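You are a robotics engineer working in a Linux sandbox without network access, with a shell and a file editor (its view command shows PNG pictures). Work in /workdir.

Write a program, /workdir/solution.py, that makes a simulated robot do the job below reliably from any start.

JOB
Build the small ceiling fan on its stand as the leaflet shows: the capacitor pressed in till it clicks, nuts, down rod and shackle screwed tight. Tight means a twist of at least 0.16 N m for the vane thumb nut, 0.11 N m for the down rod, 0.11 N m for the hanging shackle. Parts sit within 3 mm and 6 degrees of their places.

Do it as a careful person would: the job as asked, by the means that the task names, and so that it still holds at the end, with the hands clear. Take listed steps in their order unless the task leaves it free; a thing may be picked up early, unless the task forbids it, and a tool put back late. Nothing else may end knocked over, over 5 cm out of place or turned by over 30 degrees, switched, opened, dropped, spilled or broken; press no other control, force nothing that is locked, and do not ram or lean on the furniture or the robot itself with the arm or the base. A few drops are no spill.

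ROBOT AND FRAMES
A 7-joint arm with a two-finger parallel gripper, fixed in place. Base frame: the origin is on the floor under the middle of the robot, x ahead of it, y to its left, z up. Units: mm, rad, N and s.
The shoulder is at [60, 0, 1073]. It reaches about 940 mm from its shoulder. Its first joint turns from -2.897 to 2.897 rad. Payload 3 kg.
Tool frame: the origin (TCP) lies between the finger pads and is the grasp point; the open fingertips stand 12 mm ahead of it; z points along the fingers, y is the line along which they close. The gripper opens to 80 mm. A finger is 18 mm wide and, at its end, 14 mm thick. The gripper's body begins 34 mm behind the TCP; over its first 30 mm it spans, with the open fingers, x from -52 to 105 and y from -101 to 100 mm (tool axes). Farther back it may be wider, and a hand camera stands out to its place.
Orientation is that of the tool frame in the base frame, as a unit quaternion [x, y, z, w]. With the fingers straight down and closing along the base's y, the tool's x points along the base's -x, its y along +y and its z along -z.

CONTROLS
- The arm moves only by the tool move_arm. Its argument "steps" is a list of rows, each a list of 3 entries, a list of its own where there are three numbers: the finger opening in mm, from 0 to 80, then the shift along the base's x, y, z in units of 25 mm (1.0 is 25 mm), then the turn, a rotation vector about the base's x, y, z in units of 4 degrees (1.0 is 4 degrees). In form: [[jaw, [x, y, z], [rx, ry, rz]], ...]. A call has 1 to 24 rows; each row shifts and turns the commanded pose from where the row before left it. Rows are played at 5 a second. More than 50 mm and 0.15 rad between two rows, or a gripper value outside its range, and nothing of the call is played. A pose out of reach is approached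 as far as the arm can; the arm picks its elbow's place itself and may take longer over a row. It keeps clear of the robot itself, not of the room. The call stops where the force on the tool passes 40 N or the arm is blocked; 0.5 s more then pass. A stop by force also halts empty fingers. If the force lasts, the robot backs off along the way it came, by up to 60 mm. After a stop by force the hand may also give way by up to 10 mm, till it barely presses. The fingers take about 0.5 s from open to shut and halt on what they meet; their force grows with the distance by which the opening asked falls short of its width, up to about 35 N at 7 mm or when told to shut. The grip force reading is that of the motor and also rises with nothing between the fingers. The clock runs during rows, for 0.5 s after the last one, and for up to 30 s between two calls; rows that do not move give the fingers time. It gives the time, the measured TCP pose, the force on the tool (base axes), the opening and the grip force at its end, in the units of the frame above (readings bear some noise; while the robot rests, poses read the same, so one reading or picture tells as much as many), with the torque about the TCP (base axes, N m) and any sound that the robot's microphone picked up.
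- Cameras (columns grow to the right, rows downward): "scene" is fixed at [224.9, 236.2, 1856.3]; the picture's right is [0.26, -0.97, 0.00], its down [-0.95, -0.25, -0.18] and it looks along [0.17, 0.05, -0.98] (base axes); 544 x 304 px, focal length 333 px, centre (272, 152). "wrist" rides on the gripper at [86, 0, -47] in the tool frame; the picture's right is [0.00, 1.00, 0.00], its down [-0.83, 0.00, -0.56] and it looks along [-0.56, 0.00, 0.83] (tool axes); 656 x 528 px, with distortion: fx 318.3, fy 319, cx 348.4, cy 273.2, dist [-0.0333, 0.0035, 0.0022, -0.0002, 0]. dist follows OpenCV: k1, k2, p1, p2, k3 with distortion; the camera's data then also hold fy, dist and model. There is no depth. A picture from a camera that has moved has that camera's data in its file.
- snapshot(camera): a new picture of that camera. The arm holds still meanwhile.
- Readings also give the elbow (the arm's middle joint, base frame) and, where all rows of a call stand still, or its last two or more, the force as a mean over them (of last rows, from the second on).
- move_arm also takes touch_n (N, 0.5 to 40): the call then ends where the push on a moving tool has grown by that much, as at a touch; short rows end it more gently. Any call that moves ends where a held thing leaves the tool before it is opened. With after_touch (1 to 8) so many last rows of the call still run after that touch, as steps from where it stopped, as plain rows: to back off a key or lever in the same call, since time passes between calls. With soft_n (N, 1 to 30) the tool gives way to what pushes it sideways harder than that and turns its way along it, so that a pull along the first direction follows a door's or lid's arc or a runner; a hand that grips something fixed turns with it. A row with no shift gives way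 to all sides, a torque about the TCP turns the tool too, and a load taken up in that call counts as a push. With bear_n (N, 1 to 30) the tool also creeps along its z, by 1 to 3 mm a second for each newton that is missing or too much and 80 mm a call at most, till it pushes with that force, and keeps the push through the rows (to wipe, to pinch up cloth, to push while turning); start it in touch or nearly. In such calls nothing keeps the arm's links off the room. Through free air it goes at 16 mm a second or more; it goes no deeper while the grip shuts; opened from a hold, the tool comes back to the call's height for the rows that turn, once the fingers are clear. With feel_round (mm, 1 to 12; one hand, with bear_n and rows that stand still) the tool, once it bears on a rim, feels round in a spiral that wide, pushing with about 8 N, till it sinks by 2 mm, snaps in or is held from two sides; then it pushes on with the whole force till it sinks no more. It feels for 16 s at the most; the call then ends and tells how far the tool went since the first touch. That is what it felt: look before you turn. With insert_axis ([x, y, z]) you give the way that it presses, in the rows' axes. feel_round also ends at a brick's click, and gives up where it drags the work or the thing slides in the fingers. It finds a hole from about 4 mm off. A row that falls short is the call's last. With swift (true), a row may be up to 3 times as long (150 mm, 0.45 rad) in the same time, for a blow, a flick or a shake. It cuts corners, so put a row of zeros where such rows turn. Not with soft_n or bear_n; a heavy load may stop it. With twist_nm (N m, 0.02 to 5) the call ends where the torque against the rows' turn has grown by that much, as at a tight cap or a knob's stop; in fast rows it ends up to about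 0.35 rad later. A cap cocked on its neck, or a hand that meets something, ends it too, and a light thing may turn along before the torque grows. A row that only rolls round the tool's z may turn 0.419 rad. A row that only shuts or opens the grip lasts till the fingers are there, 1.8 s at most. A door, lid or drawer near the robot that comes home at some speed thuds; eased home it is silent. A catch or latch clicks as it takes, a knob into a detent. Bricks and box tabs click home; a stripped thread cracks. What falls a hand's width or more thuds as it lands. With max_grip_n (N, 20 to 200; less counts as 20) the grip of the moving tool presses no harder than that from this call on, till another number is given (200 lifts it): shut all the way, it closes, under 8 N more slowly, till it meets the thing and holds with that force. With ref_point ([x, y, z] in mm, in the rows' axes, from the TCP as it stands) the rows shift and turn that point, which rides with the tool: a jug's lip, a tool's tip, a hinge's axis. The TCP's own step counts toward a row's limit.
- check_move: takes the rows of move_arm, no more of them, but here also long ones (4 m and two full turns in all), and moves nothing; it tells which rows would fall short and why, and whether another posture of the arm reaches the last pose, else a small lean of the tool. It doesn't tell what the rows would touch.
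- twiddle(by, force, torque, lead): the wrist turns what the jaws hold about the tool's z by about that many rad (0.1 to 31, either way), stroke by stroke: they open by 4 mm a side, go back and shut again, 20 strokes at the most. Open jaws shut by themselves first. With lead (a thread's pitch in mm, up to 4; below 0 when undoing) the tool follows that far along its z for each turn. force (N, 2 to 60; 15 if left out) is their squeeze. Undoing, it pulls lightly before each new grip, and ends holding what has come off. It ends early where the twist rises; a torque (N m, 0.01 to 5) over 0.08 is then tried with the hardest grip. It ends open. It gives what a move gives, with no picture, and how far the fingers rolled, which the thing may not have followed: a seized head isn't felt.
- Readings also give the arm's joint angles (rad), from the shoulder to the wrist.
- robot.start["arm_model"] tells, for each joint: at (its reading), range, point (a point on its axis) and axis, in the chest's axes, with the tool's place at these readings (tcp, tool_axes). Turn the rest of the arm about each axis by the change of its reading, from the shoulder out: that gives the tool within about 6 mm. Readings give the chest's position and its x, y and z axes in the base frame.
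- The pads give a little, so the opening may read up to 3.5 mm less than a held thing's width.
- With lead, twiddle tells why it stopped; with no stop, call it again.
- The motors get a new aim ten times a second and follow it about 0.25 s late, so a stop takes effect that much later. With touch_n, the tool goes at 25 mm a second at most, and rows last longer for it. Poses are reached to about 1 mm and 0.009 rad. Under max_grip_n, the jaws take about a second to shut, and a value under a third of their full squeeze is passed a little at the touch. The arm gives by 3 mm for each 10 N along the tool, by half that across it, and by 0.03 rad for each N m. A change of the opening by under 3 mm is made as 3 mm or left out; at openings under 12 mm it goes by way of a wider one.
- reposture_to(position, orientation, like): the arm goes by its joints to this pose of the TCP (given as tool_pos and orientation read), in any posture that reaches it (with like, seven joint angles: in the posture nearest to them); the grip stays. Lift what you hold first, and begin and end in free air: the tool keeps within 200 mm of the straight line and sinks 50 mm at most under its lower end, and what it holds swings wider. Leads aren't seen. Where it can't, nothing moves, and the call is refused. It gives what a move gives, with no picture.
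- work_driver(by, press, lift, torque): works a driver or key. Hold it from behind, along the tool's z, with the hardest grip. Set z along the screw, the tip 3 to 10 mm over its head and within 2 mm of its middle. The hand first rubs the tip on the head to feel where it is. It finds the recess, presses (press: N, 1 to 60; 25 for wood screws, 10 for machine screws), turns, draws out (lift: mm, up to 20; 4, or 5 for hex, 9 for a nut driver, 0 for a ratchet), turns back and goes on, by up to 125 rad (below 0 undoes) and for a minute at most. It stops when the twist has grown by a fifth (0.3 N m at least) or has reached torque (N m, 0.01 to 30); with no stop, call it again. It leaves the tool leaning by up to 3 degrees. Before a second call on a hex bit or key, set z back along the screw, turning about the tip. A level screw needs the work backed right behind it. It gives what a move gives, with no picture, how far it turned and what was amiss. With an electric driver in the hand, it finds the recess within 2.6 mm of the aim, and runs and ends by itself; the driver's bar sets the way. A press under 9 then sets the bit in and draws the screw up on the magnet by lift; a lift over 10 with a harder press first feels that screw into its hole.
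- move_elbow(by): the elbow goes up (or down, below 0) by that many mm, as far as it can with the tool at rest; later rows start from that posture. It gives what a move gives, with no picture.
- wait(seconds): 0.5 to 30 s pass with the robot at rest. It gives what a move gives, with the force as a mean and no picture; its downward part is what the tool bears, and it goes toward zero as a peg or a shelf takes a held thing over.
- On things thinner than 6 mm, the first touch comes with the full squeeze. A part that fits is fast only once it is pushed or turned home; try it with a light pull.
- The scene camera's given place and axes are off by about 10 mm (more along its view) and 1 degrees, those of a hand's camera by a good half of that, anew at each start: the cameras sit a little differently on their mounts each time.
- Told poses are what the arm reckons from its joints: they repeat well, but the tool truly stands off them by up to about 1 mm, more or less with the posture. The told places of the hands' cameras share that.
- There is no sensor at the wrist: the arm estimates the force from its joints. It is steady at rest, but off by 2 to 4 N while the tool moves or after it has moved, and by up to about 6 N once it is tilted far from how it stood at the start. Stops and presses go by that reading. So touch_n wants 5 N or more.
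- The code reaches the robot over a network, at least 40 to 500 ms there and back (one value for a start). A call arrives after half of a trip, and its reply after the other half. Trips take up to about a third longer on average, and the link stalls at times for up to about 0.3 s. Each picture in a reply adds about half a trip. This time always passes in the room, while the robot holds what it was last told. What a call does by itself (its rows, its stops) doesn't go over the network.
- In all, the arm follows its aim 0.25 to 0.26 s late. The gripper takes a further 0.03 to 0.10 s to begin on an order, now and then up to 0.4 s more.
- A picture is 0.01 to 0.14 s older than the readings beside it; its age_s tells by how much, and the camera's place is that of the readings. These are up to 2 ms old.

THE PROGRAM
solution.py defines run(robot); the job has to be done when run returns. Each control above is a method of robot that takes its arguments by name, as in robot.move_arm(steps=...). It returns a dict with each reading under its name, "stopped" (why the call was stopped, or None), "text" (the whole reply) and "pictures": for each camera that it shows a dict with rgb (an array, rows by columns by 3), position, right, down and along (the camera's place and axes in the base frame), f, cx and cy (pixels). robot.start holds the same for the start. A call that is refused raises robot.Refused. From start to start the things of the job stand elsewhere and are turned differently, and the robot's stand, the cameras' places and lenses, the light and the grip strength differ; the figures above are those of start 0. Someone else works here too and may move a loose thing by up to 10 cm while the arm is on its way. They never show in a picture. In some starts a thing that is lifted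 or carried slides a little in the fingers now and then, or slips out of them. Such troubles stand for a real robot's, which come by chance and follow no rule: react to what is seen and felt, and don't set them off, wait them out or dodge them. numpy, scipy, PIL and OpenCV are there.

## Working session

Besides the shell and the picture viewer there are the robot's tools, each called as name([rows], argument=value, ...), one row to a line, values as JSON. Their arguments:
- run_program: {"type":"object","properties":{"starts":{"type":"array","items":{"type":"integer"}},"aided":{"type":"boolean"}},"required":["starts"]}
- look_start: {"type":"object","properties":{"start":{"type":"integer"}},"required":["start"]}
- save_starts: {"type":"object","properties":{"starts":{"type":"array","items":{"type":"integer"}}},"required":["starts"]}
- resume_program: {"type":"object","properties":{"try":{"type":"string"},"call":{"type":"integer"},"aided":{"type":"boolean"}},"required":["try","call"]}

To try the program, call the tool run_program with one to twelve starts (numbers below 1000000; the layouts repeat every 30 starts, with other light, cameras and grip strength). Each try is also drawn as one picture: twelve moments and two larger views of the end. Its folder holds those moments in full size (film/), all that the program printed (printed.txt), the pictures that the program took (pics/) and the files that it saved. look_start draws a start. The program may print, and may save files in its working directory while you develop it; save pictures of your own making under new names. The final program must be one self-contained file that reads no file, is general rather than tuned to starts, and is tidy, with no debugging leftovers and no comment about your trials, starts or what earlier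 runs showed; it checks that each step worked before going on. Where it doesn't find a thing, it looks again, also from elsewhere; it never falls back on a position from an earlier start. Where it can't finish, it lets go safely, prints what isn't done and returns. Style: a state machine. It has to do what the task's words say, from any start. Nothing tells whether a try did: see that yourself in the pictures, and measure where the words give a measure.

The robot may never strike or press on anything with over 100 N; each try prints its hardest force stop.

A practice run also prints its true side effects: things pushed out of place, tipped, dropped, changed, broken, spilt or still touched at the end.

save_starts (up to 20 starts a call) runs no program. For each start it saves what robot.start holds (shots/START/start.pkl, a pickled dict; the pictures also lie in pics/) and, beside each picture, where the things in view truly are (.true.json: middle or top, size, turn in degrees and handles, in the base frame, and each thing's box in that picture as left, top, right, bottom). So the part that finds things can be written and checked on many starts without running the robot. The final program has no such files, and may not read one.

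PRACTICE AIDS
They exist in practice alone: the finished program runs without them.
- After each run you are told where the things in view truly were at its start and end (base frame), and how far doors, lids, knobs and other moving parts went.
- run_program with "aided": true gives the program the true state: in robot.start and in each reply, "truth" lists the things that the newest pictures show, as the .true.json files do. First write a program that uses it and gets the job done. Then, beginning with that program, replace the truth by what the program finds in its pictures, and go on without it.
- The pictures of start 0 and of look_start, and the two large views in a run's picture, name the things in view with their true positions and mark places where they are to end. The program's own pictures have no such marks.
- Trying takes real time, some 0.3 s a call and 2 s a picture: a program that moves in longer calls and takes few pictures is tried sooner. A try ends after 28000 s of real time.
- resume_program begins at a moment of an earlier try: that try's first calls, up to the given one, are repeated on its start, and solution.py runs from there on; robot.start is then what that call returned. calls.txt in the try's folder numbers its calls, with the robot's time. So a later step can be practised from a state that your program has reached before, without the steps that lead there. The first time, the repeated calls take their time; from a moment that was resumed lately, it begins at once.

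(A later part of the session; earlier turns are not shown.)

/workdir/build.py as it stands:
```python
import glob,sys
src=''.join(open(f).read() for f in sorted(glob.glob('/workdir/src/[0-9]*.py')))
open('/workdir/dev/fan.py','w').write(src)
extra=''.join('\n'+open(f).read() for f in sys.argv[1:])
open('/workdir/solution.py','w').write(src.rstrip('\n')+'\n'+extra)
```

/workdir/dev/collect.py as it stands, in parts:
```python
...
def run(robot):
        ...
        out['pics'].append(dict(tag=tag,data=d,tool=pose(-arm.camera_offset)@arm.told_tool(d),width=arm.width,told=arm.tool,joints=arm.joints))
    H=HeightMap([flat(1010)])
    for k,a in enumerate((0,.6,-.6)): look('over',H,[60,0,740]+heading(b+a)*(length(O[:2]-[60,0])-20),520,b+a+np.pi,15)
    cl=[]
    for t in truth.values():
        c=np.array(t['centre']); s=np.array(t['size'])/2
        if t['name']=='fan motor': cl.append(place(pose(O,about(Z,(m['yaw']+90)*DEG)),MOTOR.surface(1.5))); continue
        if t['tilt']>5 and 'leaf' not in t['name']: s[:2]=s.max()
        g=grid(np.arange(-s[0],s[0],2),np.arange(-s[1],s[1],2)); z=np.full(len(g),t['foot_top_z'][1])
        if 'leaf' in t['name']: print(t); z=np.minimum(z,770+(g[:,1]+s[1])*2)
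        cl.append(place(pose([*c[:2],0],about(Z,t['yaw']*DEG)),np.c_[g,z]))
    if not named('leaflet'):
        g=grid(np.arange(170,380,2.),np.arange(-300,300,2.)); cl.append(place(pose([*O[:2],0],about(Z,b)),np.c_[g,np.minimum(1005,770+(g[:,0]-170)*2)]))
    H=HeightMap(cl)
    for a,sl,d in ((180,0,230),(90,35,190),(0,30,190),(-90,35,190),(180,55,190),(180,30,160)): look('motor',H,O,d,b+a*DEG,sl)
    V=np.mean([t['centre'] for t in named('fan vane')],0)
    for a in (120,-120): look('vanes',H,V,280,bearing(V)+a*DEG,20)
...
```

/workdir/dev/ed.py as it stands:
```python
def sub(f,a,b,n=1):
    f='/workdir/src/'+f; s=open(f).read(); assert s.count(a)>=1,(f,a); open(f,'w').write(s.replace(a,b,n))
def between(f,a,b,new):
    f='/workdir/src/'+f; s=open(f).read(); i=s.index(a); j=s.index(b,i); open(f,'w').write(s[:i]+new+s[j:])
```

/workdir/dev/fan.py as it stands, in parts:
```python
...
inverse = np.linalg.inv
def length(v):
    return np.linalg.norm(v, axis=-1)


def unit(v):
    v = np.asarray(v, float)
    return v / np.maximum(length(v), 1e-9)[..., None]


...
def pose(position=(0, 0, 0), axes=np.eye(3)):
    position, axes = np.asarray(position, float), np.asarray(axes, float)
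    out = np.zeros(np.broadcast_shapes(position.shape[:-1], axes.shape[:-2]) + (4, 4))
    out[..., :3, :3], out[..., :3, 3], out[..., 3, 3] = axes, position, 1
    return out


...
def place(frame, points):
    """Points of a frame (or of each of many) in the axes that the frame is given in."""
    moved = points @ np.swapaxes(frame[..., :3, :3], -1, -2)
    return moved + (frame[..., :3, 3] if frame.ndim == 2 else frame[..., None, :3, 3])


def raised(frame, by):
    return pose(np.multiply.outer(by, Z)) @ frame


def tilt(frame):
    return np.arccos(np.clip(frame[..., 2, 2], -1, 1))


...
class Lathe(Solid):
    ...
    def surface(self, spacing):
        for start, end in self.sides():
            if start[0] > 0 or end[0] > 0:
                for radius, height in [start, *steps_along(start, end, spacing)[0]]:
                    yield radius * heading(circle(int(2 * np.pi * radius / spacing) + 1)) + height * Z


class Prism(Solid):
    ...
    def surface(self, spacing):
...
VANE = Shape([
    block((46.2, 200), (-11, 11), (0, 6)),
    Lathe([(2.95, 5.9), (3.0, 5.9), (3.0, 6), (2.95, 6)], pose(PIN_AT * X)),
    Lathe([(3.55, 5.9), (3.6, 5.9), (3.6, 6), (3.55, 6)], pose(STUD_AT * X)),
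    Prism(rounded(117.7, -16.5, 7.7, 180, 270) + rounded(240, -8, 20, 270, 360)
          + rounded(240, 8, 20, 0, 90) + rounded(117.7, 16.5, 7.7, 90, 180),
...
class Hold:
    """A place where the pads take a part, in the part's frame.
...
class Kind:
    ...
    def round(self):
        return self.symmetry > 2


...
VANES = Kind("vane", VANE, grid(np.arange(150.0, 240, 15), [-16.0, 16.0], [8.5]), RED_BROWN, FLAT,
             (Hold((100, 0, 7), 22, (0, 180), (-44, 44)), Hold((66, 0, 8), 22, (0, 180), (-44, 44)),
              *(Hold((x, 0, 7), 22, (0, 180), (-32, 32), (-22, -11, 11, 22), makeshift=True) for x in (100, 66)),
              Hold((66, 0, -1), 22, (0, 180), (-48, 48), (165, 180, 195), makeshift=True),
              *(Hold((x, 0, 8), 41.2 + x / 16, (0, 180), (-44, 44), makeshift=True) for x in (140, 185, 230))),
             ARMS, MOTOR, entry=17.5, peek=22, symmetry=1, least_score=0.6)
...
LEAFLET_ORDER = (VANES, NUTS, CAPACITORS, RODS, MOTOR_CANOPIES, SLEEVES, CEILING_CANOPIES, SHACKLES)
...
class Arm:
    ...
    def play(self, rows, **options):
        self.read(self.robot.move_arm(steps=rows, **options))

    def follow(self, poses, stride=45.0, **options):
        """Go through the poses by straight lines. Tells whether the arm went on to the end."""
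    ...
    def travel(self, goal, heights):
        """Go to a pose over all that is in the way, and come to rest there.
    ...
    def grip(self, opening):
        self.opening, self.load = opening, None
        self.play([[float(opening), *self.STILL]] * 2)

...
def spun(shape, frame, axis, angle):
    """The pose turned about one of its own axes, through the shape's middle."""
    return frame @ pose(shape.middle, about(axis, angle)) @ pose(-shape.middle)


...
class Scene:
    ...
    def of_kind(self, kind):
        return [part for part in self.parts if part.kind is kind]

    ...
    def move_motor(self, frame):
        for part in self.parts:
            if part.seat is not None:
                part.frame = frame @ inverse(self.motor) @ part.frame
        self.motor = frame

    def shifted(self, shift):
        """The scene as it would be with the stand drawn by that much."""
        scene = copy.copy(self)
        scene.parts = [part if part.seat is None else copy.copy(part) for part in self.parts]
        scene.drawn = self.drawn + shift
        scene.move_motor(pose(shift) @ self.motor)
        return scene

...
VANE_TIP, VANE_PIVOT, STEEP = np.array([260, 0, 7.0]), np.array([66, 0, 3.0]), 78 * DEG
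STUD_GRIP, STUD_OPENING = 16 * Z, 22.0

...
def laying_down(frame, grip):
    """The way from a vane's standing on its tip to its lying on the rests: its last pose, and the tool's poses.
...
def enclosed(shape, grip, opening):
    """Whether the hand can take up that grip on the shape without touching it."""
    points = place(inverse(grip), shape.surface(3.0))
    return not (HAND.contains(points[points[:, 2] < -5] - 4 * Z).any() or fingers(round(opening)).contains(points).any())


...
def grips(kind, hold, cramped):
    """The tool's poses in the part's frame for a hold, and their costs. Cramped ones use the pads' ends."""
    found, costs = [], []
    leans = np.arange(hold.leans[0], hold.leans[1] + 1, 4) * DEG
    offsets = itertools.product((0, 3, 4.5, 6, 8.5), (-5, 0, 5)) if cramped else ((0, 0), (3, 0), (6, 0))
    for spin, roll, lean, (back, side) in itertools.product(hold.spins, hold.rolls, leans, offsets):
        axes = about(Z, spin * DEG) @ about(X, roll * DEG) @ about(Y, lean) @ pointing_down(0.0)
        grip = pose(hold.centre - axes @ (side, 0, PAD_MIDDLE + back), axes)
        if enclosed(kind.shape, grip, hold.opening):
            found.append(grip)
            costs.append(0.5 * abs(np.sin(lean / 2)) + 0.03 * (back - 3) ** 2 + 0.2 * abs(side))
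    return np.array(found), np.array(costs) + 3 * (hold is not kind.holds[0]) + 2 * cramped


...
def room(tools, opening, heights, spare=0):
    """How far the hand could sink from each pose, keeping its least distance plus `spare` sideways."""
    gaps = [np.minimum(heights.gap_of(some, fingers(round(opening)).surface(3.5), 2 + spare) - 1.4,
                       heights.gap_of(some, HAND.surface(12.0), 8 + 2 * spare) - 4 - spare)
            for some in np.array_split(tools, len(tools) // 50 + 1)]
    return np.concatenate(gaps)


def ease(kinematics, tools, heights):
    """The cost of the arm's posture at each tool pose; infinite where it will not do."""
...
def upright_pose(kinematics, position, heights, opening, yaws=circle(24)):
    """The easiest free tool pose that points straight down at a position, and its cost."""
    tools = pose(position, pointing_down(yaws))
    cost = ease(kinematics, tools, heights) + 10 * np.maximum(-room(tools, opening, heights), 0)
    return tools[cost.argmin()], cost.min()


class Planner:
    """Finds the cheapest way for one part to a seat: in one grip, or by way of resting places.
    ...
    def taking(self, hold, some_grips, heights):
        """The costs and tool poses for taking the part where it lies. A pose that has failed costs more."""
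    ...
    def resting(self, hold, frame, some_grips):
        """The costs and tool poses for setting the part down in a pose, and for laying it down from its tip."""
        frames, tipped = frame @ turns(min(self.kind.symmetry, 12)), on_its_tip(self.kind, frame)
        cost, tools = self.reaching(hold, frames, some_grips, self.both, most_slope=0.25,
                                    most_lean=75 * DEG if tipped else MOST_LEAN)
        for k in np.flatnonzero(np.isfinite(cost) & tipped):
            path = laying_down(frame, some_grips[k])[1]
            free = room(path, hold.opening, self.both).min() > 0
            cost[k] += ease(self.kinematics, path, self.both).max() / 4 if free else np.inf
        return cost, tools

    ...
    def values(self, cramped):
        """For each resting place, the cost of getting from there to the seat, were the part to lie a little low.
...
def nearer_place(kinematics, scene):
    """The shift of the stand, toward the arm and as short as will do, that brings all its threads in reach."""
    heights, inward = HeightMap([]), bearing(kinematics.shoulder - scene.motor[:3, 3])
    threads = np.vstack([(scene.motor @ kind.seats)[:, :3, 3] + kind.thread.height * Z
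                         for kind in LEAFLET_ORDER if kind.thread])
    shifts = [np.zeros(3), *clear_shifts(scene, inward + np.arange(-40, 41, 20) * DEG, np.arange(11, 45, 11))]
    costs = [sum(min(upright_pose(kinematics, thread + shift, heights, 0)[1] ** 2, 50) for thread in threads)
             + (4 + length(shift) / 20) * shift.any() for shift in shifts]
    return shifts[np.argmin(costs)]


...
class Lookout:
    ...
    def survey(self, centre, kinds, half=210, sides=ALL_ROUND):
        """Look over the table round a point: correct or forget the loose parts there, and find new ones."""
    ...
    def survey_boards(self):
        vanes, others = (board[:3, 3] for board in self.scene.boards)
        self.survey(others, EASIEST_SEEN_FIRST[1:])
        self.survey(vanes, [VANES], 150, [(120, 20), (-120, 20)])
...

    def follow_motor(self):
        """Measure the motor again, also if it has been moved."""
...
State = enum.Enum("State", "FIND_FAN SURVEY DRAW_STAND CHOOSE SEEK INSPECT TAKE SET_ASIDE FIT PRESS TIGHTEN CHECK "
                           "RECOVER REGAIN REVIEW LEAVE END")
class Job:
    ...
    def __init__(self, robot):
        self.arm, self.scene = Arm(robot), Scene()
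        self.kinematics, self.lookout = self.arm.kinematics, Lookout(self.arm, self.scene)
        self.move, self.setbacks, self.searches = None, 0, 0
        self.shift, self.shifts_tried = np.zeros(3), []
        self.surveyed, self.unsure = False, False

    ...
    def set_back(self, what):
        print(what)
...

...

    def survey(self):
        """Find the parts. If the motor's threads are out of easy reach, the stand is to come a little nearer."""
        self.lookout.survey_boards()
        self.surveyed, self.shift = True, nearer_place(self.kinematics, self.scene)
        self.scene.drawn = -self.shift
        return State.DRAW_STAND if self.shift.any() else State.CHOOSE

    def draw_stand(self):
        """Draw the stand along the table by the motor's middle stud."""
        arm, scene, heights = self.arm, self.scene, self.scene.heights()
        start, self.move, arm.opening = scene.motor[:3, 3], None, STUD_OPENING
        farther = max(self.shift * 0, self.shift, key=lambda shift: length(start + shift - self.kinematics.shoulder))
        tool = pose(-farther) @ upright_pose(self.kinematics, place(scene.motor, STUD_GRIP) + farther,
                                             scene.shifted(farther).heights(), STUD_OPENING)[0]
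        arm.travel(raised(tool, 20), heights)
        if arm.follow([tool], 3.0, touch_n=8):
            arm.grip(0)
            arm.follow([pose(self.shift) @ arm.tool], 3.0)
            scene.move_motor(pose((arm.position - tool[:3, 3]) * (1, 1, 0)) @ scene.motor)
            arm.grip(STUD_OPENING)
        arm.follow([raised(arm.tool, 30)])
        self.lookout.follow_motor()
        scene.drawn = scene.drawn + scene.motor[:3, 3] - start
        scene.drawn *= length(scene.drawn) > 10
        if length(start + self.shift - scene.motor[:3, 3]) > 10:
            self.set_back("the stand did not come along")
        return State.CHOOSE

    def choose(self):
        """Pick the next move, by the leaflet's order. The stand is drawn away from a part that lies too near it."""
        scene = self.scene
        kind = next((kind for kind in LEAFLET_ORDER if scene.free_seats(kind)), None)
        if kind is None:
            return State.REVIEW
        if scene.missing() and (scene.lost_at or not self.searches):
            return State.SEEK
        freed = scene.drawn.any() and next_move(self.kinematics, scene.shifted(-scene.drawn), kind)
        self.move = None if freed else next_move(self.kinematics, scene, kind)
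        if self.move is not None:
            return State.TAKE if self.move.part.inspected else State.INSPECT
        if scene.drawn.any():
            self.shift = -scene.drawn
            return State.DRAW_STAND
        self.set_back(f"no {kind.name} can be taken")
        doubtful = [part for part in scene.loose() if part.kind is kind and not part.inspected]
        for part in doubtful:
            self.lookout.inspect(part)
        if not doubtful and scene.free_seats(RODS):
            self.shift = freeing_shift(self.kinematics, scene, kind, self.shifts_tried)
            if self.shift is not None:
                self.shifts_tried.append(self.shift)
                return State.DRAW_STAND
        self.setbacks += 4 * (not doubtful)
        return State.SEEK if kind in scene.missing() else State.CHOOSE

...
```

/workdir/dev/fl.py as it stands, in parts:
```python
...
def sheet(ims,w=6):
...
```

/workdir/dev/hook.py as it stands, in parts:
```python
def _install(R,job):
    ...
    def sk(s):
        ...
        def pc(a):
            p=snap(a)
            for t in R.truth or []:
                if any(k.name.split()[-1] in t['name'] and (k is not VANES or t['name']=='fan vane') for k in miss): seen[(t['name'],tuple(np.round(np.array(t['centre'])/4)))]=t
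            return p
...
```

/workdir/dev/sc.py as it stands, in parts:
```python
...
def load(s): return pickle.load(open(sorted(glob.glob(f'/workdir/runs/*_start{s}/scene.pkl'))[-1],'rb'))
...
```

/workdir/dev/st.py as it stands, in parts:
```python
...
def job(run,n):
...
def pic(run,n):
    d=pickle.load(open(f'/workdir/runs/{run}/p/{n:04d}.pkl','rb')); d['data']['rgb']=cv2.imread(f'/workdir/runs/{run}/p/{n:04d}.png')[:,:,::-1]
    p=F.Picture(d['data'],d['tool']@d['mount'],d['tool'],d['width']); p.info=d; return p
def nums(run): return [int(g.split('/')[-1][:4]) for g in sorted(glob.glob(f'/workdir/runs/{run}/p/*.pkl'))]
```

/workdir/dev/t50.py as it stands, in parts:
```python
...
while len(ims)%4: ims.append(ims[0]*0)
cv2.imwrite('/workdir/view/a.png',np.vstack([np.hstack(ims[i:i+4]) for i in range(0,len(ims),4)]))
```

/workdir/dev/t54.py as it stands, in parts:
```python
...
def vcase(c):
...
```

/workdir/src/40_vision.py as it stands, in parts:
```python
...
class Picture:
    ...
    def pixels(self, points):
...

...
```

```bash
cd /workdir/dev; ls ../runs/027_start0/p | grep png | tr '\n' ' ' | cut -c1-10 >/dev/null; cat > t61.py <<'E'
from st import *
np.set_printoptions(precision=2,suppress=True,linewidth=200)
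run='027_start0'
ns=[n for n in nums(run) if 307<=n<=330]; print(ns)
j=job(run,314); m=j.move
print(m.part.frame, m.tool, m.grip, sep='\n')
ims=[]
for n in ns[:6]:
    p=pic(run,n); im=cv2.imread(f'/workdir/runs/{run}/p/{n:04d}.png')
    print(n,[ (t['centre'],t['size'],t['yaw'],t['tilt'],t['foot_top_z']) for t in p.info['truth'] if t['name']=='fan vane'])
    uv=p.pixels(place(m.part.frame,VANE.surface(4.0))) if hasattr(p,'pixels') else None
    if uv is not None:
        uv=uv[0] if isinstance(uv,tuple) else uv
        for u,v in uv[::3].astype(int)[:,:2]:
            if 0<=u<656 and 0<=v<528: im[v,u]=(0,255,0)
    cv2.putText(im,str(n),(3,20),0,.7,(0,0,255),2); ims.append(im)
cv2.imwrite('/workdir/view/a.png',np.vstack([np.hstack(ims[0:2]),np.hstack(ims[2:4])]))
E
OMP_NUM_THREADS=1 python t61.py; grep -n "    def " ../src/40_vision.py
```

```text
[307, 309, 311, 314, 317, 327, 329]
[[  0.92   0.39  -0.04 132.82]
 [  0.39  -0.92  -0.03 432.93]
 [ -0.05   0.02  -1.   761.64]
 [  0.     0.     0.     1.  ]]
[[ -0.91  -0.37  -0.2  195.78]
 [ -0.41   0.9    0.18 456.86]
 [  0.11   0.24  -0.96 770.61]
 [  0.     0.     0.     1.  ]]
[[ -1.     0.    -0.07  66.8 ]
 [  0.02  -0.97  -0.26   2.97]
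 [ -0.07  -0.26   0.96 -12.08]
 [  0.     0.     0.     1.  ]]
307 [([110.0, 645.0, 766.0], [214.0, 56.0, 12.0], 45.0, 0, [760.0, 772.0]), ([170.0, 585.0, 766.0], [214.0, 56.0, 12.0], 45.0, 0, [760.0, 772.0]), ([273.0, 492.0, 749.0], [214.0, 56.0, 12.0], 23.0, 177, [738.0, 760.0])]
309 [([110.0, 645.0, 766.0], [214.0, 56.0, 12.0], 45.0, 0, [760.0, 772.0]), ([170.0, 585.0, 766.0], [214.0, 56.0, 12.0], 45.0, 0, [760.0, 772.0]), ([273.0, 492.0, 749.0], [214.0, 56.0, 12.0], 23.0, 177, [738.0, 760.0])]
311 [([110.0, 645.0, 766.0], [214.0, 56.0, 12.0], 45.0, 0, [760.0, 772.0]), ([170.0, 585.0, 766.0], [214.0, 56.0, 12.0], 45.0, 0, [760.0, 772.0]), ([273.0, 492.0, 749.0], [214.0, 56.0, 12.0], 23.0, 177, [738.0, 760.0])]
314 [([110.0, 645.0, 766.0], [214.0, 56.0, 12.0], 45.0, 0, [760.0, 772.0]), ([170.0, 585.0, 766.0], [214.0, 56.0, 12.0], 45.0, 0, [760.0, 772.0]), ([273.0, 492.0, 749.0], [214.0, 56.0, 12.0], 23.0, 177, [738.0, 760.0])]
317 [([110.0, 645.0, 766.0], [214.0, 56.0, 12.0], 45.0, 0, [760.0, 772.0]), ([170.0, 585.0, 766.0], [214.0, 56.0, 12.0], 45.0, 0, [760.0, 772.0]), ([273.0, 492.0, 749.0], [214.0, 56.0, 12.0], 23.0, 177, [738.0, 760.0])]
327 [([108.0, 652.0, 766.0], [214.0, 56.0, 12.0], 44.0, 0, [760.0, 772.0]), ([168.0, 591.0, 766.0], [214.0, 56.0, 12.0], 45.0, 0, [760.0, 772.0]), ([270.0, 502.0, 749.0], [214.0, 56.0, 12.0], 21.0, 177, [738.0, 760.0])]
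21:    def __init__(self, data, camera, tool=None, opening=80.0):
32:    def eye(self):
35:    def homogeneous(self, points):
38:    def pixels(self, points):
42:    def shows(self, points, screens=()):
49:    def sample(self, image, pixels):
52:    def tints(self, points):
58:    def edges_across(self, pixels, normals, reach):
70:    def response(self, spread):
81:    def layers(self):
97:    def __init__(self, shape, frame, pictures, screens, reach):
118:    def nearness(self, shifts, width):
121:    def score(self):
126:    def solve(self, stiffness, strain):
```

View /workdir/view/a.png

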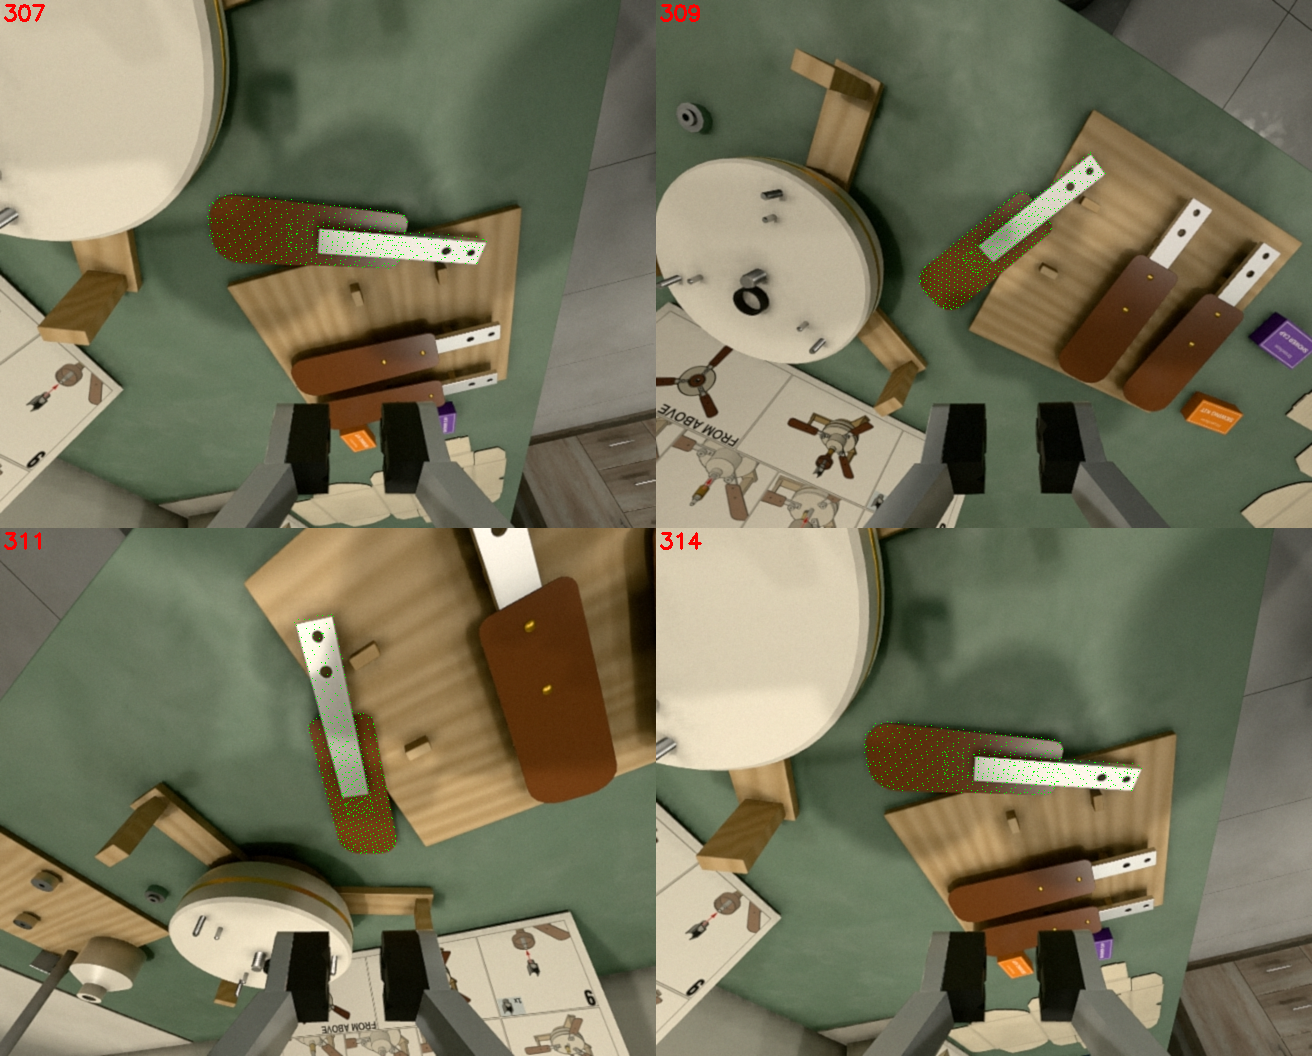

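```bash
cd /workdir/dev; grep -n "def fingers" -B3 -A16 ../src/*.py | cut -d- -f3- | cut -c1-150; cat > t62.py <<'E'
from fan import *
import fan as F
np.set_printoptions(precision=1,suppress=True,linewidth=200)
for k in LEAFLET_ORDER:
    for i,h in enumerate(k.holds):
        for cr in (False,True):
            g,c=F.grips(k,h,cr)
            pts=k.shape.surface(1.5); out=[]
            for G in g:
                p=place(inverse(G),pts)
                s=p[(np.abs(p[:,0])<9)&(p[:,2]<12)&(p[:,2]>-12)&(np.abs(p[:,1])<h.opening/2)]
                d=[]
                for sg in (1,-1):
                    q=s[sg*s[:,1]>h.width/2-2.0]
                    d.append(12-q[:,2].min() if len(q) else 0)
                out.append(min(d))
            out=np.array(out)
            print(k.name,i,cr,len(g),'depth pct',np.percentile(out,[0,5,25,50,100]),'n<2.5',(out<2.5).sum())
E
OMP_NUM_THREADS=1 python t62.py
```

```text
@functools.cache
../src/30_catalogue.py:59:def fingers(opening, grown=0.0):
    outline = np.array([(-grown, 12 + grown), (-grown, -6), (14 - grown, -34), (38 + grown, -34),
                        (14.5 + grown, -5), (14.5 + grown, 12 + grown)]) + (opening / 2, 0)
    across = np.array([[0, 0, 1], [1, 0, 0], [0, 1, 0]])
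    return Shape([Prism(outline, -9 - grown, 9 + grown, pose(axes=about(Z, side) @ across)) for side in (0, np.pi)])


vane 0 False 70 depth pct [ 2.   2.6  5.   6.9 13.1] n<2.5 2
vane 0 True 346 depth pct [ 0.   0.6  3.6  6.  20.6] n<2.5 56
vane 1 False 114 depth pct [ 1.   2.   4.7  7.1 14.6] n<2.5 10
vane 1 True 578 depth pct [ 0.   0.   2.9  5.2 19.2] n<2.5 122
vane 2 False 246 depth pct [0.  0.  1.4 3.6 8.3] n<2.5 104
vane 2 True 1063 depth pct [ 0.   0.   0.   2.5 13.9] n<2.5 535
vane 3 False 362 depth pct [ 0.   0.   1.9  4.2 11.2] n<2.5 116
vane 3 True 1826 depth pct [ 0.   0.   0.2  2.5 14.3] n<2.5 901
vane 4 False 367 depth pct [ 0.   0.6  3.8  6.3 17.5] n<2.5 52
vane 4 True 1858 depth pct [ 0.   0.   1.8  4.7 23. ] n<2.5 574
vane 5 False 102 depth pct [ 0.6  1.1  3.9  6.3 12.3] n<2.5 14
vane 5 True 535 depth pct [ 0.   0.   2.1  4.5 17.1] n<2.5 153
vane 6 False 108 depth pct [ 0.4  1.1  3.9  6.2 13.6] n<2.5 14
vane 6 True 556 depth pct [ 0.   0.   2.1  4.3 18.6] n<2.5 163
vane 7 False 114 depth pct [ 0.2  1.1  3.7  6.1 13.3] n<2.5 18
vane 7 True 579 depth pct [ 0.   0.   1.9  4.1 18.4] n<2.5 184
thumb nut 0 False 270 depth pct [ 8.   9.  10.5 13.  16.6] n<2.5 0
thumb nut 0 True 1350 depth pct [ 5.5  6.7  9.2 11.4 16.6] n<2.5 0
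thumb nut 1 False 3 depth pct [10.  10.3 11.5 13.  16. ] n<2.5 0
thumb nut 1 True 15 depth pct [ 7.5  7.5 10.  11.5 16. ] n<2.5 0
capacitor 0 False 270 depth pct [ 8.2 10.  13.2 16.2 24. ] n<2.5 0
capacitor 0 True 1350 depth pct [ 5.5  8.1 11.5 14.8 24. ] n<2.5 0
capacitor 1 False 3 depth pct [12.8 13.1 14.3 15.8 18.8] n<2.5 0
capacitor 1 True 15 depth pct [10.3 10.3 12.8 14.3 18.8] n<2.5 0
down rod 0 False 175 depth pct [ 7.9  9.2 12.7 14.5 19.9] n<2.5 0
down rod 0 True 880 depth pct [ 5.2  7.2 10.7 13.4 20.7] n<2.5 0
down rod 1 False 54 depth pct [ 7.9  8.5 11.4 13.9 21.1] n<2.5 0
down rod 1 True 274 depth pct [ 5.2  6.2  9.6 12.1 23.9] n<2.5 0
down rod 2 False 51 depth pct [ 7.9  8.5 11.5 14.  23.5] n<2.5 0
down rod 2 True 258 depth pct [ 5.2  6.2  9.5 12.1 24. ] n<2.5 0
motor canopy 0 False 130 depth pct [ 8.   9.6 11.5 14.  17.7] n<2.5 0
motor canopy 0 True 562 depth pct [ 5.5  7.3  9.2 11.7 17.7] n<2.5 0
motor canopy 1 False 126 depth pct [ 7.   8.2 11.1 13.9 20.6] n<2.5 0
motor canopy 1 True 622 depth pct [ 4.5  5.7  9.1 11.5 20.6] n<2.5 0
sleeve 0 False 270 depth pct [ 9.  10.3 13.1 16.5 24. ] n<2.5 0
sleeve 0 True 1350 depth pct [ 6.5  8.2 11.6 14.7 24. ] n<2.5 0
sleeve 1 False 3 depth pct [17.  17.3 18.5 20.  23. ] n<2.5 0
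sleeve 1 True 15 depth pct [14.5 14.5 17.  18.5 23. ] n<2.5 0
ceiling canopy 0 False 126 depth pct [ 8.   9.2 12.2 14.5 20.6] n<2.5 0
ceiling canopy 0 True 588 depth pct [ 5.5  6.7 10.  12.2 20.6] n<2.5 0
ceiling canopy 1 False 69 depth pct [ 7.   7.9 10.  10.9 14.3] n<2.5 0
ceiling canopy 1 True 379 depth pct [ 4.5  5.7  8.1 10.3 16.9] n<2.5 0
shackle 0 False 226 depth pct [15.8 17.1 20.3 23.1 24. ] n<2.5 0
shackle 0 True 1184 depth pct [13.1 15.1 18.5 21.8 24. ] n<2.5 0
shackle 1 False 270 depth pct [17.3 18.4 21.8 23.7 24. ] n<2.5 0
shackle 1 True 1350 depth pct [10.  16.  20.1 23.4 24. ] n<2.5 0
shackle 2 False 135 depth pct [ 0.   0.  14.9 17.9 20.9] n<2.5 20
shackle 2 True 675 depth pct [ 0.   0.3 12.4 16.4 20.9] n<2.5 40
```

```bash
cd /workdir/dev; cat > t63.py <<'E'
from st import *
np.set_printoptions(precision=2,suppress=True,linewidth=200)
run='027_start0'
j=job(run,274); m=j.move
print('pivot in tool',place(inverse(m.grip),VANE_PIVOT)); print(m.grip); print('goal',m.goal); print('tool at goal',m.goal@m.grip)
flat,path=laying_down(m.goal,m.grip)
for T in path: print(T[:3,3],np.degrees(tilt(T)).round())
print(flat)
E
OMP_NUM_THREADS=1 python t63.py; sed -n '274,281p' ../runs/027_start0/calls.txt; cat t55.py; cat fz.py
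```

```text
pivot in tool [ 1.95 -1.04  9.77]
[[-0.85  0.    0.53 62.47]
 [-0.14 -0.97 -0.22  1.41]
 [ 0.51 -0.26  0.82 -6.27]
 [ 0.    0.    0.    1.  ]]
goal [[   0.15   -0.7     0.7   262.42]
 [   0.15    0.71    0.69  556.76]
 [  -0.98    0.      0.21 1001.58]
 [   0.      0.      0.      1.  ]]
tool at goal [[  0.33   0.5    0.8  266.31]
 [  0.13  -0.87   0.48 562.57]
 [  0.94  -0.05  -0.35 939.17]
 [  0.     0.     0.     1.  ]]
[248.38 544.89 931.69] 112.0
[231.49 528.18 921.43] 117.0
[216.07 512.84 908.53] 125.0
[202.61 499.26 893.15] 137.0
[191.59 487.83 875.41] 152.0
[183.41 478.88 855.36] 170.0
[176.6  471.61 832.95] 180.0
[170.69 465.79 809.96] 180.0
[167.26 462.41 788.94] 180.0
[166.37 461.53 773.27] 180.0
[[  0.71  -0.7    0.   120.59]
 [  0.7    0.71   0.   417.03]
 [ -0.     0.     1.   760.5 ]
 [  0.     0.     0.     1.  ]]
274 734.7 s move_arm
275 740.2 s move_arm
276 744.0 s move_arm
277 747.1 s move_arm
278 752.5 s move_arm
279 753.5 s move_arm
280 755.1 s move_arm
281 760.6 s move_arm
from t54 import *
import fz
for s in list(range(int(sys.argv[1]),30,4)):
    S,K=fz.scene(s); S.move_motor(pose(nearer_place(K,S))@S.motor)
    V=sorted(S.of_kind(VANES),key=lambda p:length(p.middle-S.motor[:3,3])); o=[]
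    for i in(0,2):
        f=V[i].frame; V[i].frame=raised(spun(VANE,f,X,np.pi),-2.5); oo=[]
        for _ in range(3):
            m=Planner(K,S,V[i]).best()
            lean=lambda T:np.degrees(length(yaw_and_lean(T)[1]))
            oo.append(m and '%.0f/%.0f t%.0f c%.0f cam%d'%(lean(m.tool),lean(m.goal@m.grip),np.degrees(tilt(m.goal)),m.cost,m.grip[0,0]>0))
            if not m or m.goal[2,2]>0: break
            V[i].frame=m.goal
        V[i].frame=f; o.append(oo)
    print(s,o,flush=True)
import sys,time,pickle,numpy as np,fan as F
B=pickle.load(open('/workdir/dev/bases.pkl','rb')); KN={k.name:k for k in F.LEAFLET_ORDER}
def scene(s):
    c=B[s]; S=F.Scene()
    for a in ('motor','boards','pegs','leaflets','table','clutter'): setattr(S,a,c[a])
    S.parts=[F.Part(KN[n],f.copy()) for n,f in c['parts']]; return S,c['kin']
def drop(S,p,rng,goal):
    k=p.kind; H=S.heights(p); fl=S.floor(upper=True); pts=k.shape.surface(4.)
    for _ in range(500):
        c=p.middle+(goal-p.middle)*rng.random()+rng.normal(0,25,3)
        w=rng.choice(3,p={F.NUTS:(.4,.5,.1),F.CAPACITORS:(.05,.05,.9),F.RODS:(0,0,1),F.MOTOR_CANOPIES:(.8,0,.2),F.SLEEVES:(.4,0,.6),F.CEILING_CANOPIES:(.5,.5,0),F.SHACKLES:(0,0,1),F.VANES:(1,0,0)}[k])
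        ax=F.stood([F.Z,-F.Z,F.heading(rng.random()*6.28)][w]) if w else F.about(F.Z,rng.random()*6.28)
        if k is F.VANES: ax=F.about(F.Z,rng.normal(0,.4))@p.frame[:3,:3]
        f=F.pose(c,ax)@F.pose(-k.shape.middle); f=F.raised(f,-fl.gap(F.place(f,pts),0))
        q=F.place(f,pts); m=F.place(f,k.shape.middle)
        if H.gap(q,2)>-.5 and np.ptp(fl.under(q))<(13 if k.shape.radius>40 else 1) and F.length((m-F.np.array([60,0,0]))[:2])>450: p.frame=f; return 'DROP(%.0f,%.0f,%.0f t%.0f)'%(*m,np.degrees(F.tilt(f)))
    return 'nodrop'
def play(s,seed=None,hook=None):
    S,K=scene(s); t=time.time(); rng=np.random.default_rng(seed)
    sh=F.nearer_place(K,S); S.move_motor(F.pose(sh)@S.motor); out=['shift %.0f'%F.length(sh)]
    for k in F.LEAFLET_ORDER:
        n=0; dropped=seed is None or rng.random()<.3
        while S.free_seats(k) and any(p.kind is k for p in S.loose()):
            m=F.next_move(K,S,k); n+=1
            if m is None and S.free_seats(F.RODS) and n<8:
                sh=F.freeing_shift(K,S,k,[])
                if sh is not None:
                    out.append('STAND %.0f'%F.length(sh)); T=S.shifted(sh)
                    for _ in range(3):
                        m=F.next_move(K,T,k)
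                        if m is None: break
                        m.part.frame=m.goal; m.part.rests+=(m.goal,)
                        if F.next_move(K,S,k): break
            if m is None or n>10:
                out.append('**FAIL %s**'%k.name)
                if hook: hook(S,K,k)
                S.parts=[p for p in S.parts if p.kind is not k or p.seat is not None]; break
            p=m.part; lean=lambda T:np.degrees(F.length(F.yaw_and_lean(T)[1]))
            if not dropped and m.seat is not None and rng.random()<(.4 if len(S.free_seats(k))>1 else 1):
                dropped=True; out.append(p.kind.name[:3]+drop(S,p,rng,m.goal[:3,3])); continue
            if m.seat is None or m.cost>6 or max(lean(m.tool),lean(m.goal@m.grip))>30:
                out.append('%s%s%s %.0f/%.0f'%(p.kind.name[:3],'' if m.hold is p.kind.holds[0] else 'H%d'%(p.kind.holds+(m.hold,)).index(m.hold),'' if m.seat is not None else '>(%.0f,%.0f,%.0f t%.0f)'%(*F.place(m.goal,p.kind.shape.middle),np.degrees(F.tilt(m.goal))),lean(m.tool),lean(m.goal@m.grip)))
            p.seat=m.seat; p.rests+=(m.goal,); p.frame=m.goal if m.seat is None else S.seat(p.kind,m.seat)
    print(s,seed,'%.0fs'%(time.time()-t),' | '.join(out),flush=True)
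if __name__=='__main__':
    part,seed=int(sys.argv[1]),(int(sys.argv[2]) if len(sys.argv)>2 else None)
    for s in sorted(B)[part::2]: play(s,None if seed is None else seed*100+s)
```

```bash
cd /workdir/dev; cat ed.py; cat t54.py; ls *.pkl; cat > e1.py <<'E'
from ed import *
sub('80_planner','''@functools.cache
def grips(kind, hold, cramped):''','''def bite(shape, grip, hold):
    """How far the pads' ends reach over the shape in that grip, at the pad that gets less of it."""
    points = place(inverse(grip), shape.surface(3.0))
    points = points[(np.abs(points[:, :2]) < (9, hold.opening / 2)).all(1)]
    return 12 - max(points[side * points[:, 1] > hold.width / 2 - 2, 2].min(initial=12) for side in (1, -1))


@functools.cache
def grips(kind, hold, cramped):''')
sub('80_planner','''        if enclosed(kind.shape, grip, hold.opening):
            found.append(grip)''','''        if enclosed(kind.shape, grip, hold.opening) and bite(kind.shape, grip, hold) > 1.8 + hold.makeshift:
            found.append(grip)''')
sub('80_planner','''            free = room(path, hold.opening, self.both).min() > 0
            cost[k] += ease(self.kinematics, path, self.both).max() / 4 if free else np.inf''','''            deep, free = place(inverse(some_grips[k]), VANE_PIVOT)[2] < 8.1, room(path, hold.opening, self.both).min() > 0
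            cost[k] += ease(self.kinematics, path, self.both).max() / 4 if deep and free else np.inf''')
sub('35_kinds','Hold((66, 0, -1), 22','Hold((66, 0, 1), 22')
sub('80_planner','STUD_GRIP, STUD_OPENING = 16 * Z, 22.0','STUD_GRIP, STUD_OPENING, STAND_LAG = 16 * Z, 22.0, 8.0')
sub('80_planner','np.arange(11, 45, 11))]','[12, 25, 38])]')
between('90_job','    def survey(self):','    def choose(self):','''    def survey(self):
        """Find the parts. If the motor's threads are out of easy reach, the stand is to come a little nearer."""
        self.lookout.survey_boards()
        self.surveyed, self.shift = True, nearer_place(self.kinematics, self.scene)
        self.off_place = -self.shift
        return State.DRAW_STAND if self.shift.any() else State.CHOOSE

    def draw_stand(self):
        """Draw the stand along the table by the motor's middle stud. The hand has to run a little ahead of it."""
        arm, scene, heights = self.arm, self.scene, self.scene.heights()
        start, self.move, arm.opening = scene.motor[:3, 3], None, STUD_OPENING
        way = self.shift + STAND_LAG * unit(self.shift)
        farther = max(0 * way, way, key=lambda shift: length(start + shift - self.kinematics.shoulder))
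        tool = pose(-farther) @ upright_pose(self.kinematics, place(scene.motor, STUD_GRIP) + farther,
                                             scene.shifted(farther).heights(), STUD_OPENING)[0]
        arm.travel(raised(tool, 20), heights)
        if arm.follow([tool], 3.0, touch_n=8):
            arm.grip(0)
            if arm.follow([pose(way) @ arm.tool], 3.0):
                arm.follow([pose(self.shift - way) @ arm.tool], 3.0)
            scene.move_motor(pose((arm.position - tool[:3, 3]) * (1, 1, 0)) @ scene.motor)
            arm.grip(STUD_OPENING)
        arm.follow([raised(arm.tool, 30)])
        self.lookout.follow_motor()
        if length(start + self.shift - scene.motor[:3, 3]) > 12:
            self.set_back("the stand did not come along")
            self.stuck += 1
        self.off_place = self.off_place + scene.motor[:3, 3] - start
        scene.drawn = self.off_place * (length(self.off_place) > 12 and self.stuck < 4)
        return State.CHOOSE

''')
sub('90_job','''        self.shift, self.shifts_tried = np.zeros(3), []''','''        self.shift, self.off_place, self.shifts_tried, self.stuck = np.zeros(3), np.zeros(3), [], 0''')
E
python e1.py; cd ..; python build.py dev/wrap.py
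```

```text
def sub(f,a,b,n=1):
    f='/workdir/src/'+f; s=open(f).read(); assert s.count(a)>=1,(f,a); open(f,'w').write(s.replace(a,b,n))
def between(f,a,b,new):
    f='/workdir/src/'+f; s=open(f).read(); i=s.index(a); j=s.index(b,i); open(f,'w').write(s[:i]+new+s[j:])
from st import *
import sys,time
KN={k.name:k for k in LEAFLET_ORDER}
def vcase(c):
    S=Scene()
    for a,v in c['scene'].items(): setattr(S,a,v)
    S.parts=[Part(KN[n],f.copy(),s) for n,f,s in c['parts']]; return S,c['kin']
def play(S,K,k=VANES):
    o=[]; lean=lambda T:np.degrees(length(yaw_and_lean(T)[1]))
    for n in range(9):
        if not [p for p in S.loose() if p.kind is k]: break
        freed=S.drawn.any() and next_move(K,S.shifted(-S.drawn),k)
        m=None if freed else next_move(K,S,k)
        if m is None:
            sh=-S.drawn if S.drawn.any() else freeing_shift(K,S,k,[])
            if sh is None: o.append('FAIL'); break
            S=S.shifted(sh); o.append('stand %.0f'%length(sh)); continue
        o.append('%s(%.0f,%.0f) H%d %.0f/%.0f %s c%.0f'%(m.part.kind.name[:3],*m.part.middle[:2],(m.part.kind.holds+(m.hold,)).index(m.hold),lean(m.tool),lean(m.goal@m.grip),'seat' if m.seat is not None else 't%.0f'%np.degrees(tilt(m.goal)),m.cost)); m.part.frame=m.goal; m.part.rests+=(m.goal,)
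        if m.seat is not None: m.part.seat=m.seat; m.part.frame=S.seat(k,m.seat)
        elif m.part.kind is VANES and m.goal[2,2]>0:
            L=S.boards[0]@pose([(-150,y,VANE_RESTS-BOARD_TOP) for y in(-85,0,85)]); m.part.frame=L[length(place(L,VANE_TIP[None])[:,0]-place(m.goal,VANE_TIP)).argmin()]
    return ' | '.join(o)
if __name__=='__main__':
    for c in pickle.load(open(sys.argv[1],'rb'))[int(sys.argv[2])::2]:
        t=time.time(); r=play(*vcase(c)); print(c['run'],c['n'],'%.0fs'%(time.time()-t),r,flush=True)
bases.pkl
cal.pkl
cases.pkl
fc0.pkl
fc1.pkl
gt.pkl
mx.pkl
vcases_026.pklTraceback (most recent call last):
  File "/workdir/dev/e1.py", line 2, in <module>
    sub('80_planner','''@functools.cache
    ~~~^^^^^^^^^^^^^^^^^^^^^^^^^^^^^^^^^
    def grips(kind, hold, cramped):''','''def bite(shape, grip, hold):
    ^^^^^^^^^^^^^^^^^^^^^^^^^^^^^^^^^^^^^^^^^^^^^^^^^^^^^^^^^^^^^^^^^^
    ...<6 lines>...
    @functools.cache
    ^^^^^^^^^^^^^^^^
    def grips(kind, hold, cramped):''')
    ^^^^^^^^^^^^^^^^^^^^^^^^^^^^^^^^^^^
  File "/workdir/dev/ed.py", line 2, in sub
    f='/workdir/src/'+f; s=open(f).read(); assert s.count(a)>=1,(f,a); open(f,'w').write(s.replace(a,b,n))
                           ~~~~^^^
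FileNotFoundError: [Errno 2] No such file or directory: '/workdir/src/80_planner'
```

```bash
cd /workdir/dev; sed -i "s#f='/workdir/src/'+f;#f='/workdir/src/'+f.removesuffix('.py')+'.py';#" ed.py; python e1.py; cd ..; python build.py dev/wrap.py; cd dev; export OMP_NUM_THREADS=1; (python t54.py vcases_026.pkl 0 > /tmp/a0.txt 2>&1 &  python t54.py vcases_026.pkl 1 > /tmp/a1.txt 2>&1; wait); cat /tmp/a0.txt /tmp/a1.txt | cut -c1-230
```

```text
026_start45 63 3s van(511,469) H0 17/0 seat c1 | van(258,610) H0 4/4 seat c1 | van(194,667) H0 4/4 seat c3
026_start47 246 5s van(363,527) H1 11/8 seat c7 | van(286,607) H0 8/8 seat c1
026_start47 583 4s van(378,286) H0 16/16 seat c2 | van(338,528) H0 15/12 seat c1
026_start49 140 0s van(303,587) H0 4/4 seat c3 | van(241,649) H0 8/8 seat c1
026_start50 72 21s FAIL
026_start55 270 6s van(287,528) H8 21/21 t15 c10 | van(447,448) H4 30/24 t180 c48 | van(277,560) H0 0/0 seat c4 | van(186,585) H4 17/8 t165 c24 | van(250,529) H4 32/70 t78 c13 | van(277,560) H0 12/12 seat c1
026_start83 211 1s van(172,642) H2 4/6 t15 c9 | van(139,637) H0 12/12 seat c1 | van(77,695) H0 4/4 seat c2
026_start47 130 4s van(548,355) H0 14/12 seat c1 | van(344,545) H0 4/4 seat c4 | van(286,607) H0 8/8 seat c1
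026_start47 315 5s van(379,285) H0 11/16 seat c2 | van(286,607) H0 8/8 seat c1
026_start49 65 1s van(387,513) H0 6/0 seat c3 | van(299,586) H0 4/4 seat c3 | van(241,649) H0 8/8 seat c1
026_start49 217 0s van(408,635) H0 6/0 seat c0
026_start55 70 9s FAIL
026_start83 137 8s thu(456,239) H2 27/21 t90 c17 | van(420,367) H1 30/28 seat c6 | van(139,636) H0 12/12 seat c1 | van(77,695) H0 4/4 seat c2
026_start83 287 1s van(101,687) H3 20/20 t15 c10 | van(77,695) H0 4/4 seat c2
```

```bash
cd /workdir/dev; export OMP_NUM_THREADS=1; cat > t64.py <<'E'
from t54 import *
import fan as F, fl
np.set_printoptions(precision=1,suppress=True,linewidth=200)
C=[c for c in pickle.load(open('vcases_026.pkl','rb')) if (c['run'],c['n']) in(('026_start50',72),('026_start55',70))]
ob=F.bite; ims=[]
for c in C:
    S,K=vcase(c); ims.append(fl.top(S,VANES,c['run'],S.motor[:3,3]-(100,0,0),400))
    for p in S.of_kind(VANES): print(p.middle,np.degrees(tilt(p.frame)).round(),p.seat)
fl.sheet(ims,2)
F.bite=lambda *a: 99
for c in C: print(play(*vcase(c)))
S,K=vcase(C[0])
E
python t64.py
```

```text
[164.3 694.9 765.5] 0.0 None
[222.7 633.2 765.5] 0.0 None
[696.3 422.4 748.7] 20.0 None
[212.8 615.3 765.5] 0.0 None
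[276.6 559.1 765.5] 0.0 None
[447.4 448.  751.1] 171.0 None
stand 132 | van(696,422) H2 12/9 t15 c17 | stand 132 | van(282,571) H0 0/0 seat c2 | van(223,633) H0 0/0 seat c5 | van(164,695) H0 4/4 seat c1
van(447,448) H4 9/0 t180 c48 | van(277,559) H0 12/12 seat c1 | van(341,503) H4 15/0 t165 c27 | van(250,529) H4 32/70 t78 c13 | van(277,560) H0 0/0 seat c4 | van(213,615) H0 12/12 seat c1
```

View /workdir/view/a.png

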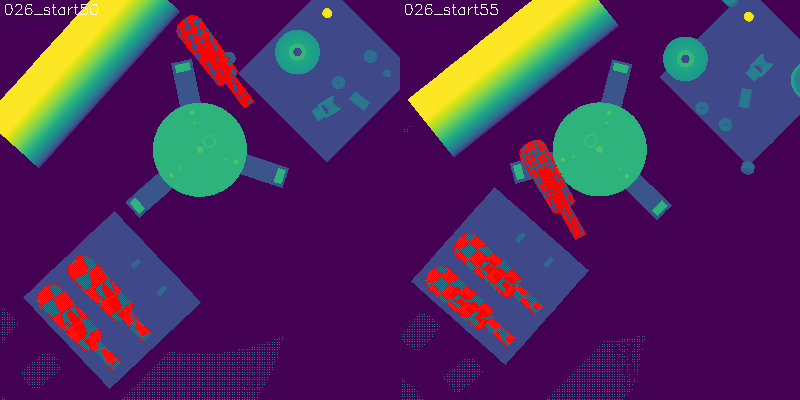

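```bash
cd /workdir/dev; export OMP_NUM_THREADS=1; cat > e1.py <<'E'
from ed import *
sub('80_planner','''        if enclosed(kind.shape, grip, hold.opening) and bite(kind.shape, grip, hold) > 1.8 + hold.makeshift:
            found.append(grip)
            costs.append(0.5 * abs(np.sin(lean / 2)) + 0.03 * (back - 3) ** 2 + 0.2 * abs(side))''','''        if enclosed(kind.shape, grip, hold.opening) and (depth := bite(kind.shape, grip, hold)) > 1:
            found.append(grip)
            costs.append(0.5 * abs(np.sin(lean / 2)) + 0.03 * (back - 3) ** 2 + 0.2 * abs(side)
                         + 5 * max(1.9 + 2 * hold.makeshift - depth, 0))''')
E
python e1.py; cd ..; python build.py dev/wrap.py; cd dev; cat > t64.py <<'E'
from t54 import *
import fan as F, fl
np.set_printoptions(precision=1,suppress=True,linewidth=200)
C=[c for c in pickle.load(open('vcases_026.pkl','rb')) if (c['run'],c['n']) in(('026_start50',72),('026_start55',70),('026_start55',270))]
import t54
onm=F.next_move
def nm(*a):
    m=onm(*a)
    if m: print('   bite %.1f'%bite(m.part.kind.shape,m.grip,m.hold),end='')
    return m
t54.next_move=nm
for c in C: print('\n',play(*vcase(c)))
E
python t64.py & python t55.py 0; wait
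```

```text
0 [['15/0 t165 c27 cam0', '32/70 t78 c13 cam0'], ['4/4 t180 c26 cam1', '32/70 t78 c14 cam0']]
4 [['16/4 t165 c27 cam0', '32/70 t78 c13 cam0'], ['4/4 t180 c26 cam1', '28/74 t78 c14 cam0']]
8 [[None], ['15/0 t165 c27 cam0', '32/70 t78 c13 cam0']]
12 [[None], ['8/8 t180 c26 cam1', '28/74 t78 c13 cam0']]
16 [[None], ['17/8 t165 c27 cam0', '48/54 t78 c17 cam1']]
20 [[None], [None]]
24 [[None], [None]]
28 [[None], ['48/54 t78 c16 cam1']]

 FAIL
   bite 2.4   bite 3.4   bite 7.4   bite 2.0   bite 3.4
 van(447,448) H4 12/4 t180 c56 | van(277,559) H0 12/12 seat c1 | van(313,472) H4 31/74 t78 c15 | van(277,560) H0 0/0 seat c4 | van(213,615) H0 12/12 seat c1
   bite 1.7   bite 1.1   bite 7.8   bite 2.0   bite 3.4
 van(287,528) H3 7/6 t15 c26 | van(447,448) H4 41/36 t165 c51 | van(250,529) H4 32/70 t78 c13 | van(277,560) H0 0/0 seat c4 | van(213,616) H0 12/12 seat c1
```

```bash
cd /workdir/dev; export OMP_NUM_THREADS=1; sed -i 's/VANE_PIVOT)\[2\] < 8.1/VANE_PIVOT)[2] < 99.1/' fan.py; python t55.py 0; cd ..; python build.py dev/wrap.py; cd dev; cat > t65.py <<'E'
from t54 import *
import fz, fan as F
np.set_printoptions(precision=1,suppress=True,linewidth=200)
for s in (8,20):
    S,K=fz.scene(s); S.move_motor(pose(nearer_place(K,S))@S.motor)
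    V=sorted(S.of_kind(VANES),key=lambda p:length(p.middle-S.motor[:3,3]))
    f=V[0].frame; V[0].frame=raised(spun(VANE,f,X,np.pi),-2.5)
    P=Planner(K,S,V[0]); h=VANES.holds[4]; g,c=F.grips(VANES,h,False)
    print(s,len(P.places),np.degrees(tilt(P.places)),P.values(False))
    t=P.taking(h,g,P.now)[0]; print('take',np.isfinite(t).sum())
    for fr in P.places:
        r=P.resting(h,fr,g)[0]; print('  rest',np.isfinite(r).sum(),np.isfinite(r+t).sum())
E
python t65.py
```

```text
0 [['15/0 t165 c27 cam0', '32/70 t78 c13 cam0'], ['4/4 t180 c26 cam1', '32/70 t78 c14 cam0']]
4 [['16/4 t165 c27 cam0', '32/70 t78 c13 cam0'], ['4/4 t180 c26 cam1', '28/74 t78 c14 cam0']]
8 [[None], ['15/0 t165 c27 cam0', '32/70 t78 c13 cam0']]
12 [[None], ['8/8 t180 c26 cam1', '28/74 t78 c13 cam0']]
16 [[None], ['50/54 t78 c20 cam1']]
20 [[None], ['28/74 t78 c19 cam0']]
24 [[None], [None]]
28 [[None], ['48/54 t78 c16 cam1']]
8 7 [180. 165. 165. 180. 165. 165.  78.] [inf inf inf inf inf inf  4.]
take 136
  rest 44 44
  rest 41 24
  rest 41 24
  rest 77 8
  rest 77 14
  rest 79 44
  rest 0 0
20 7 [180. 165. 165. 180. 165. 165.  78.] [inf inf inf inf inf inf  4.]
take 184
  rest 68 68
  rest 65 46
  rest 65 41
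  rest 36 34
  rest 36 28
  rest 42 42
  rest 12 0
```

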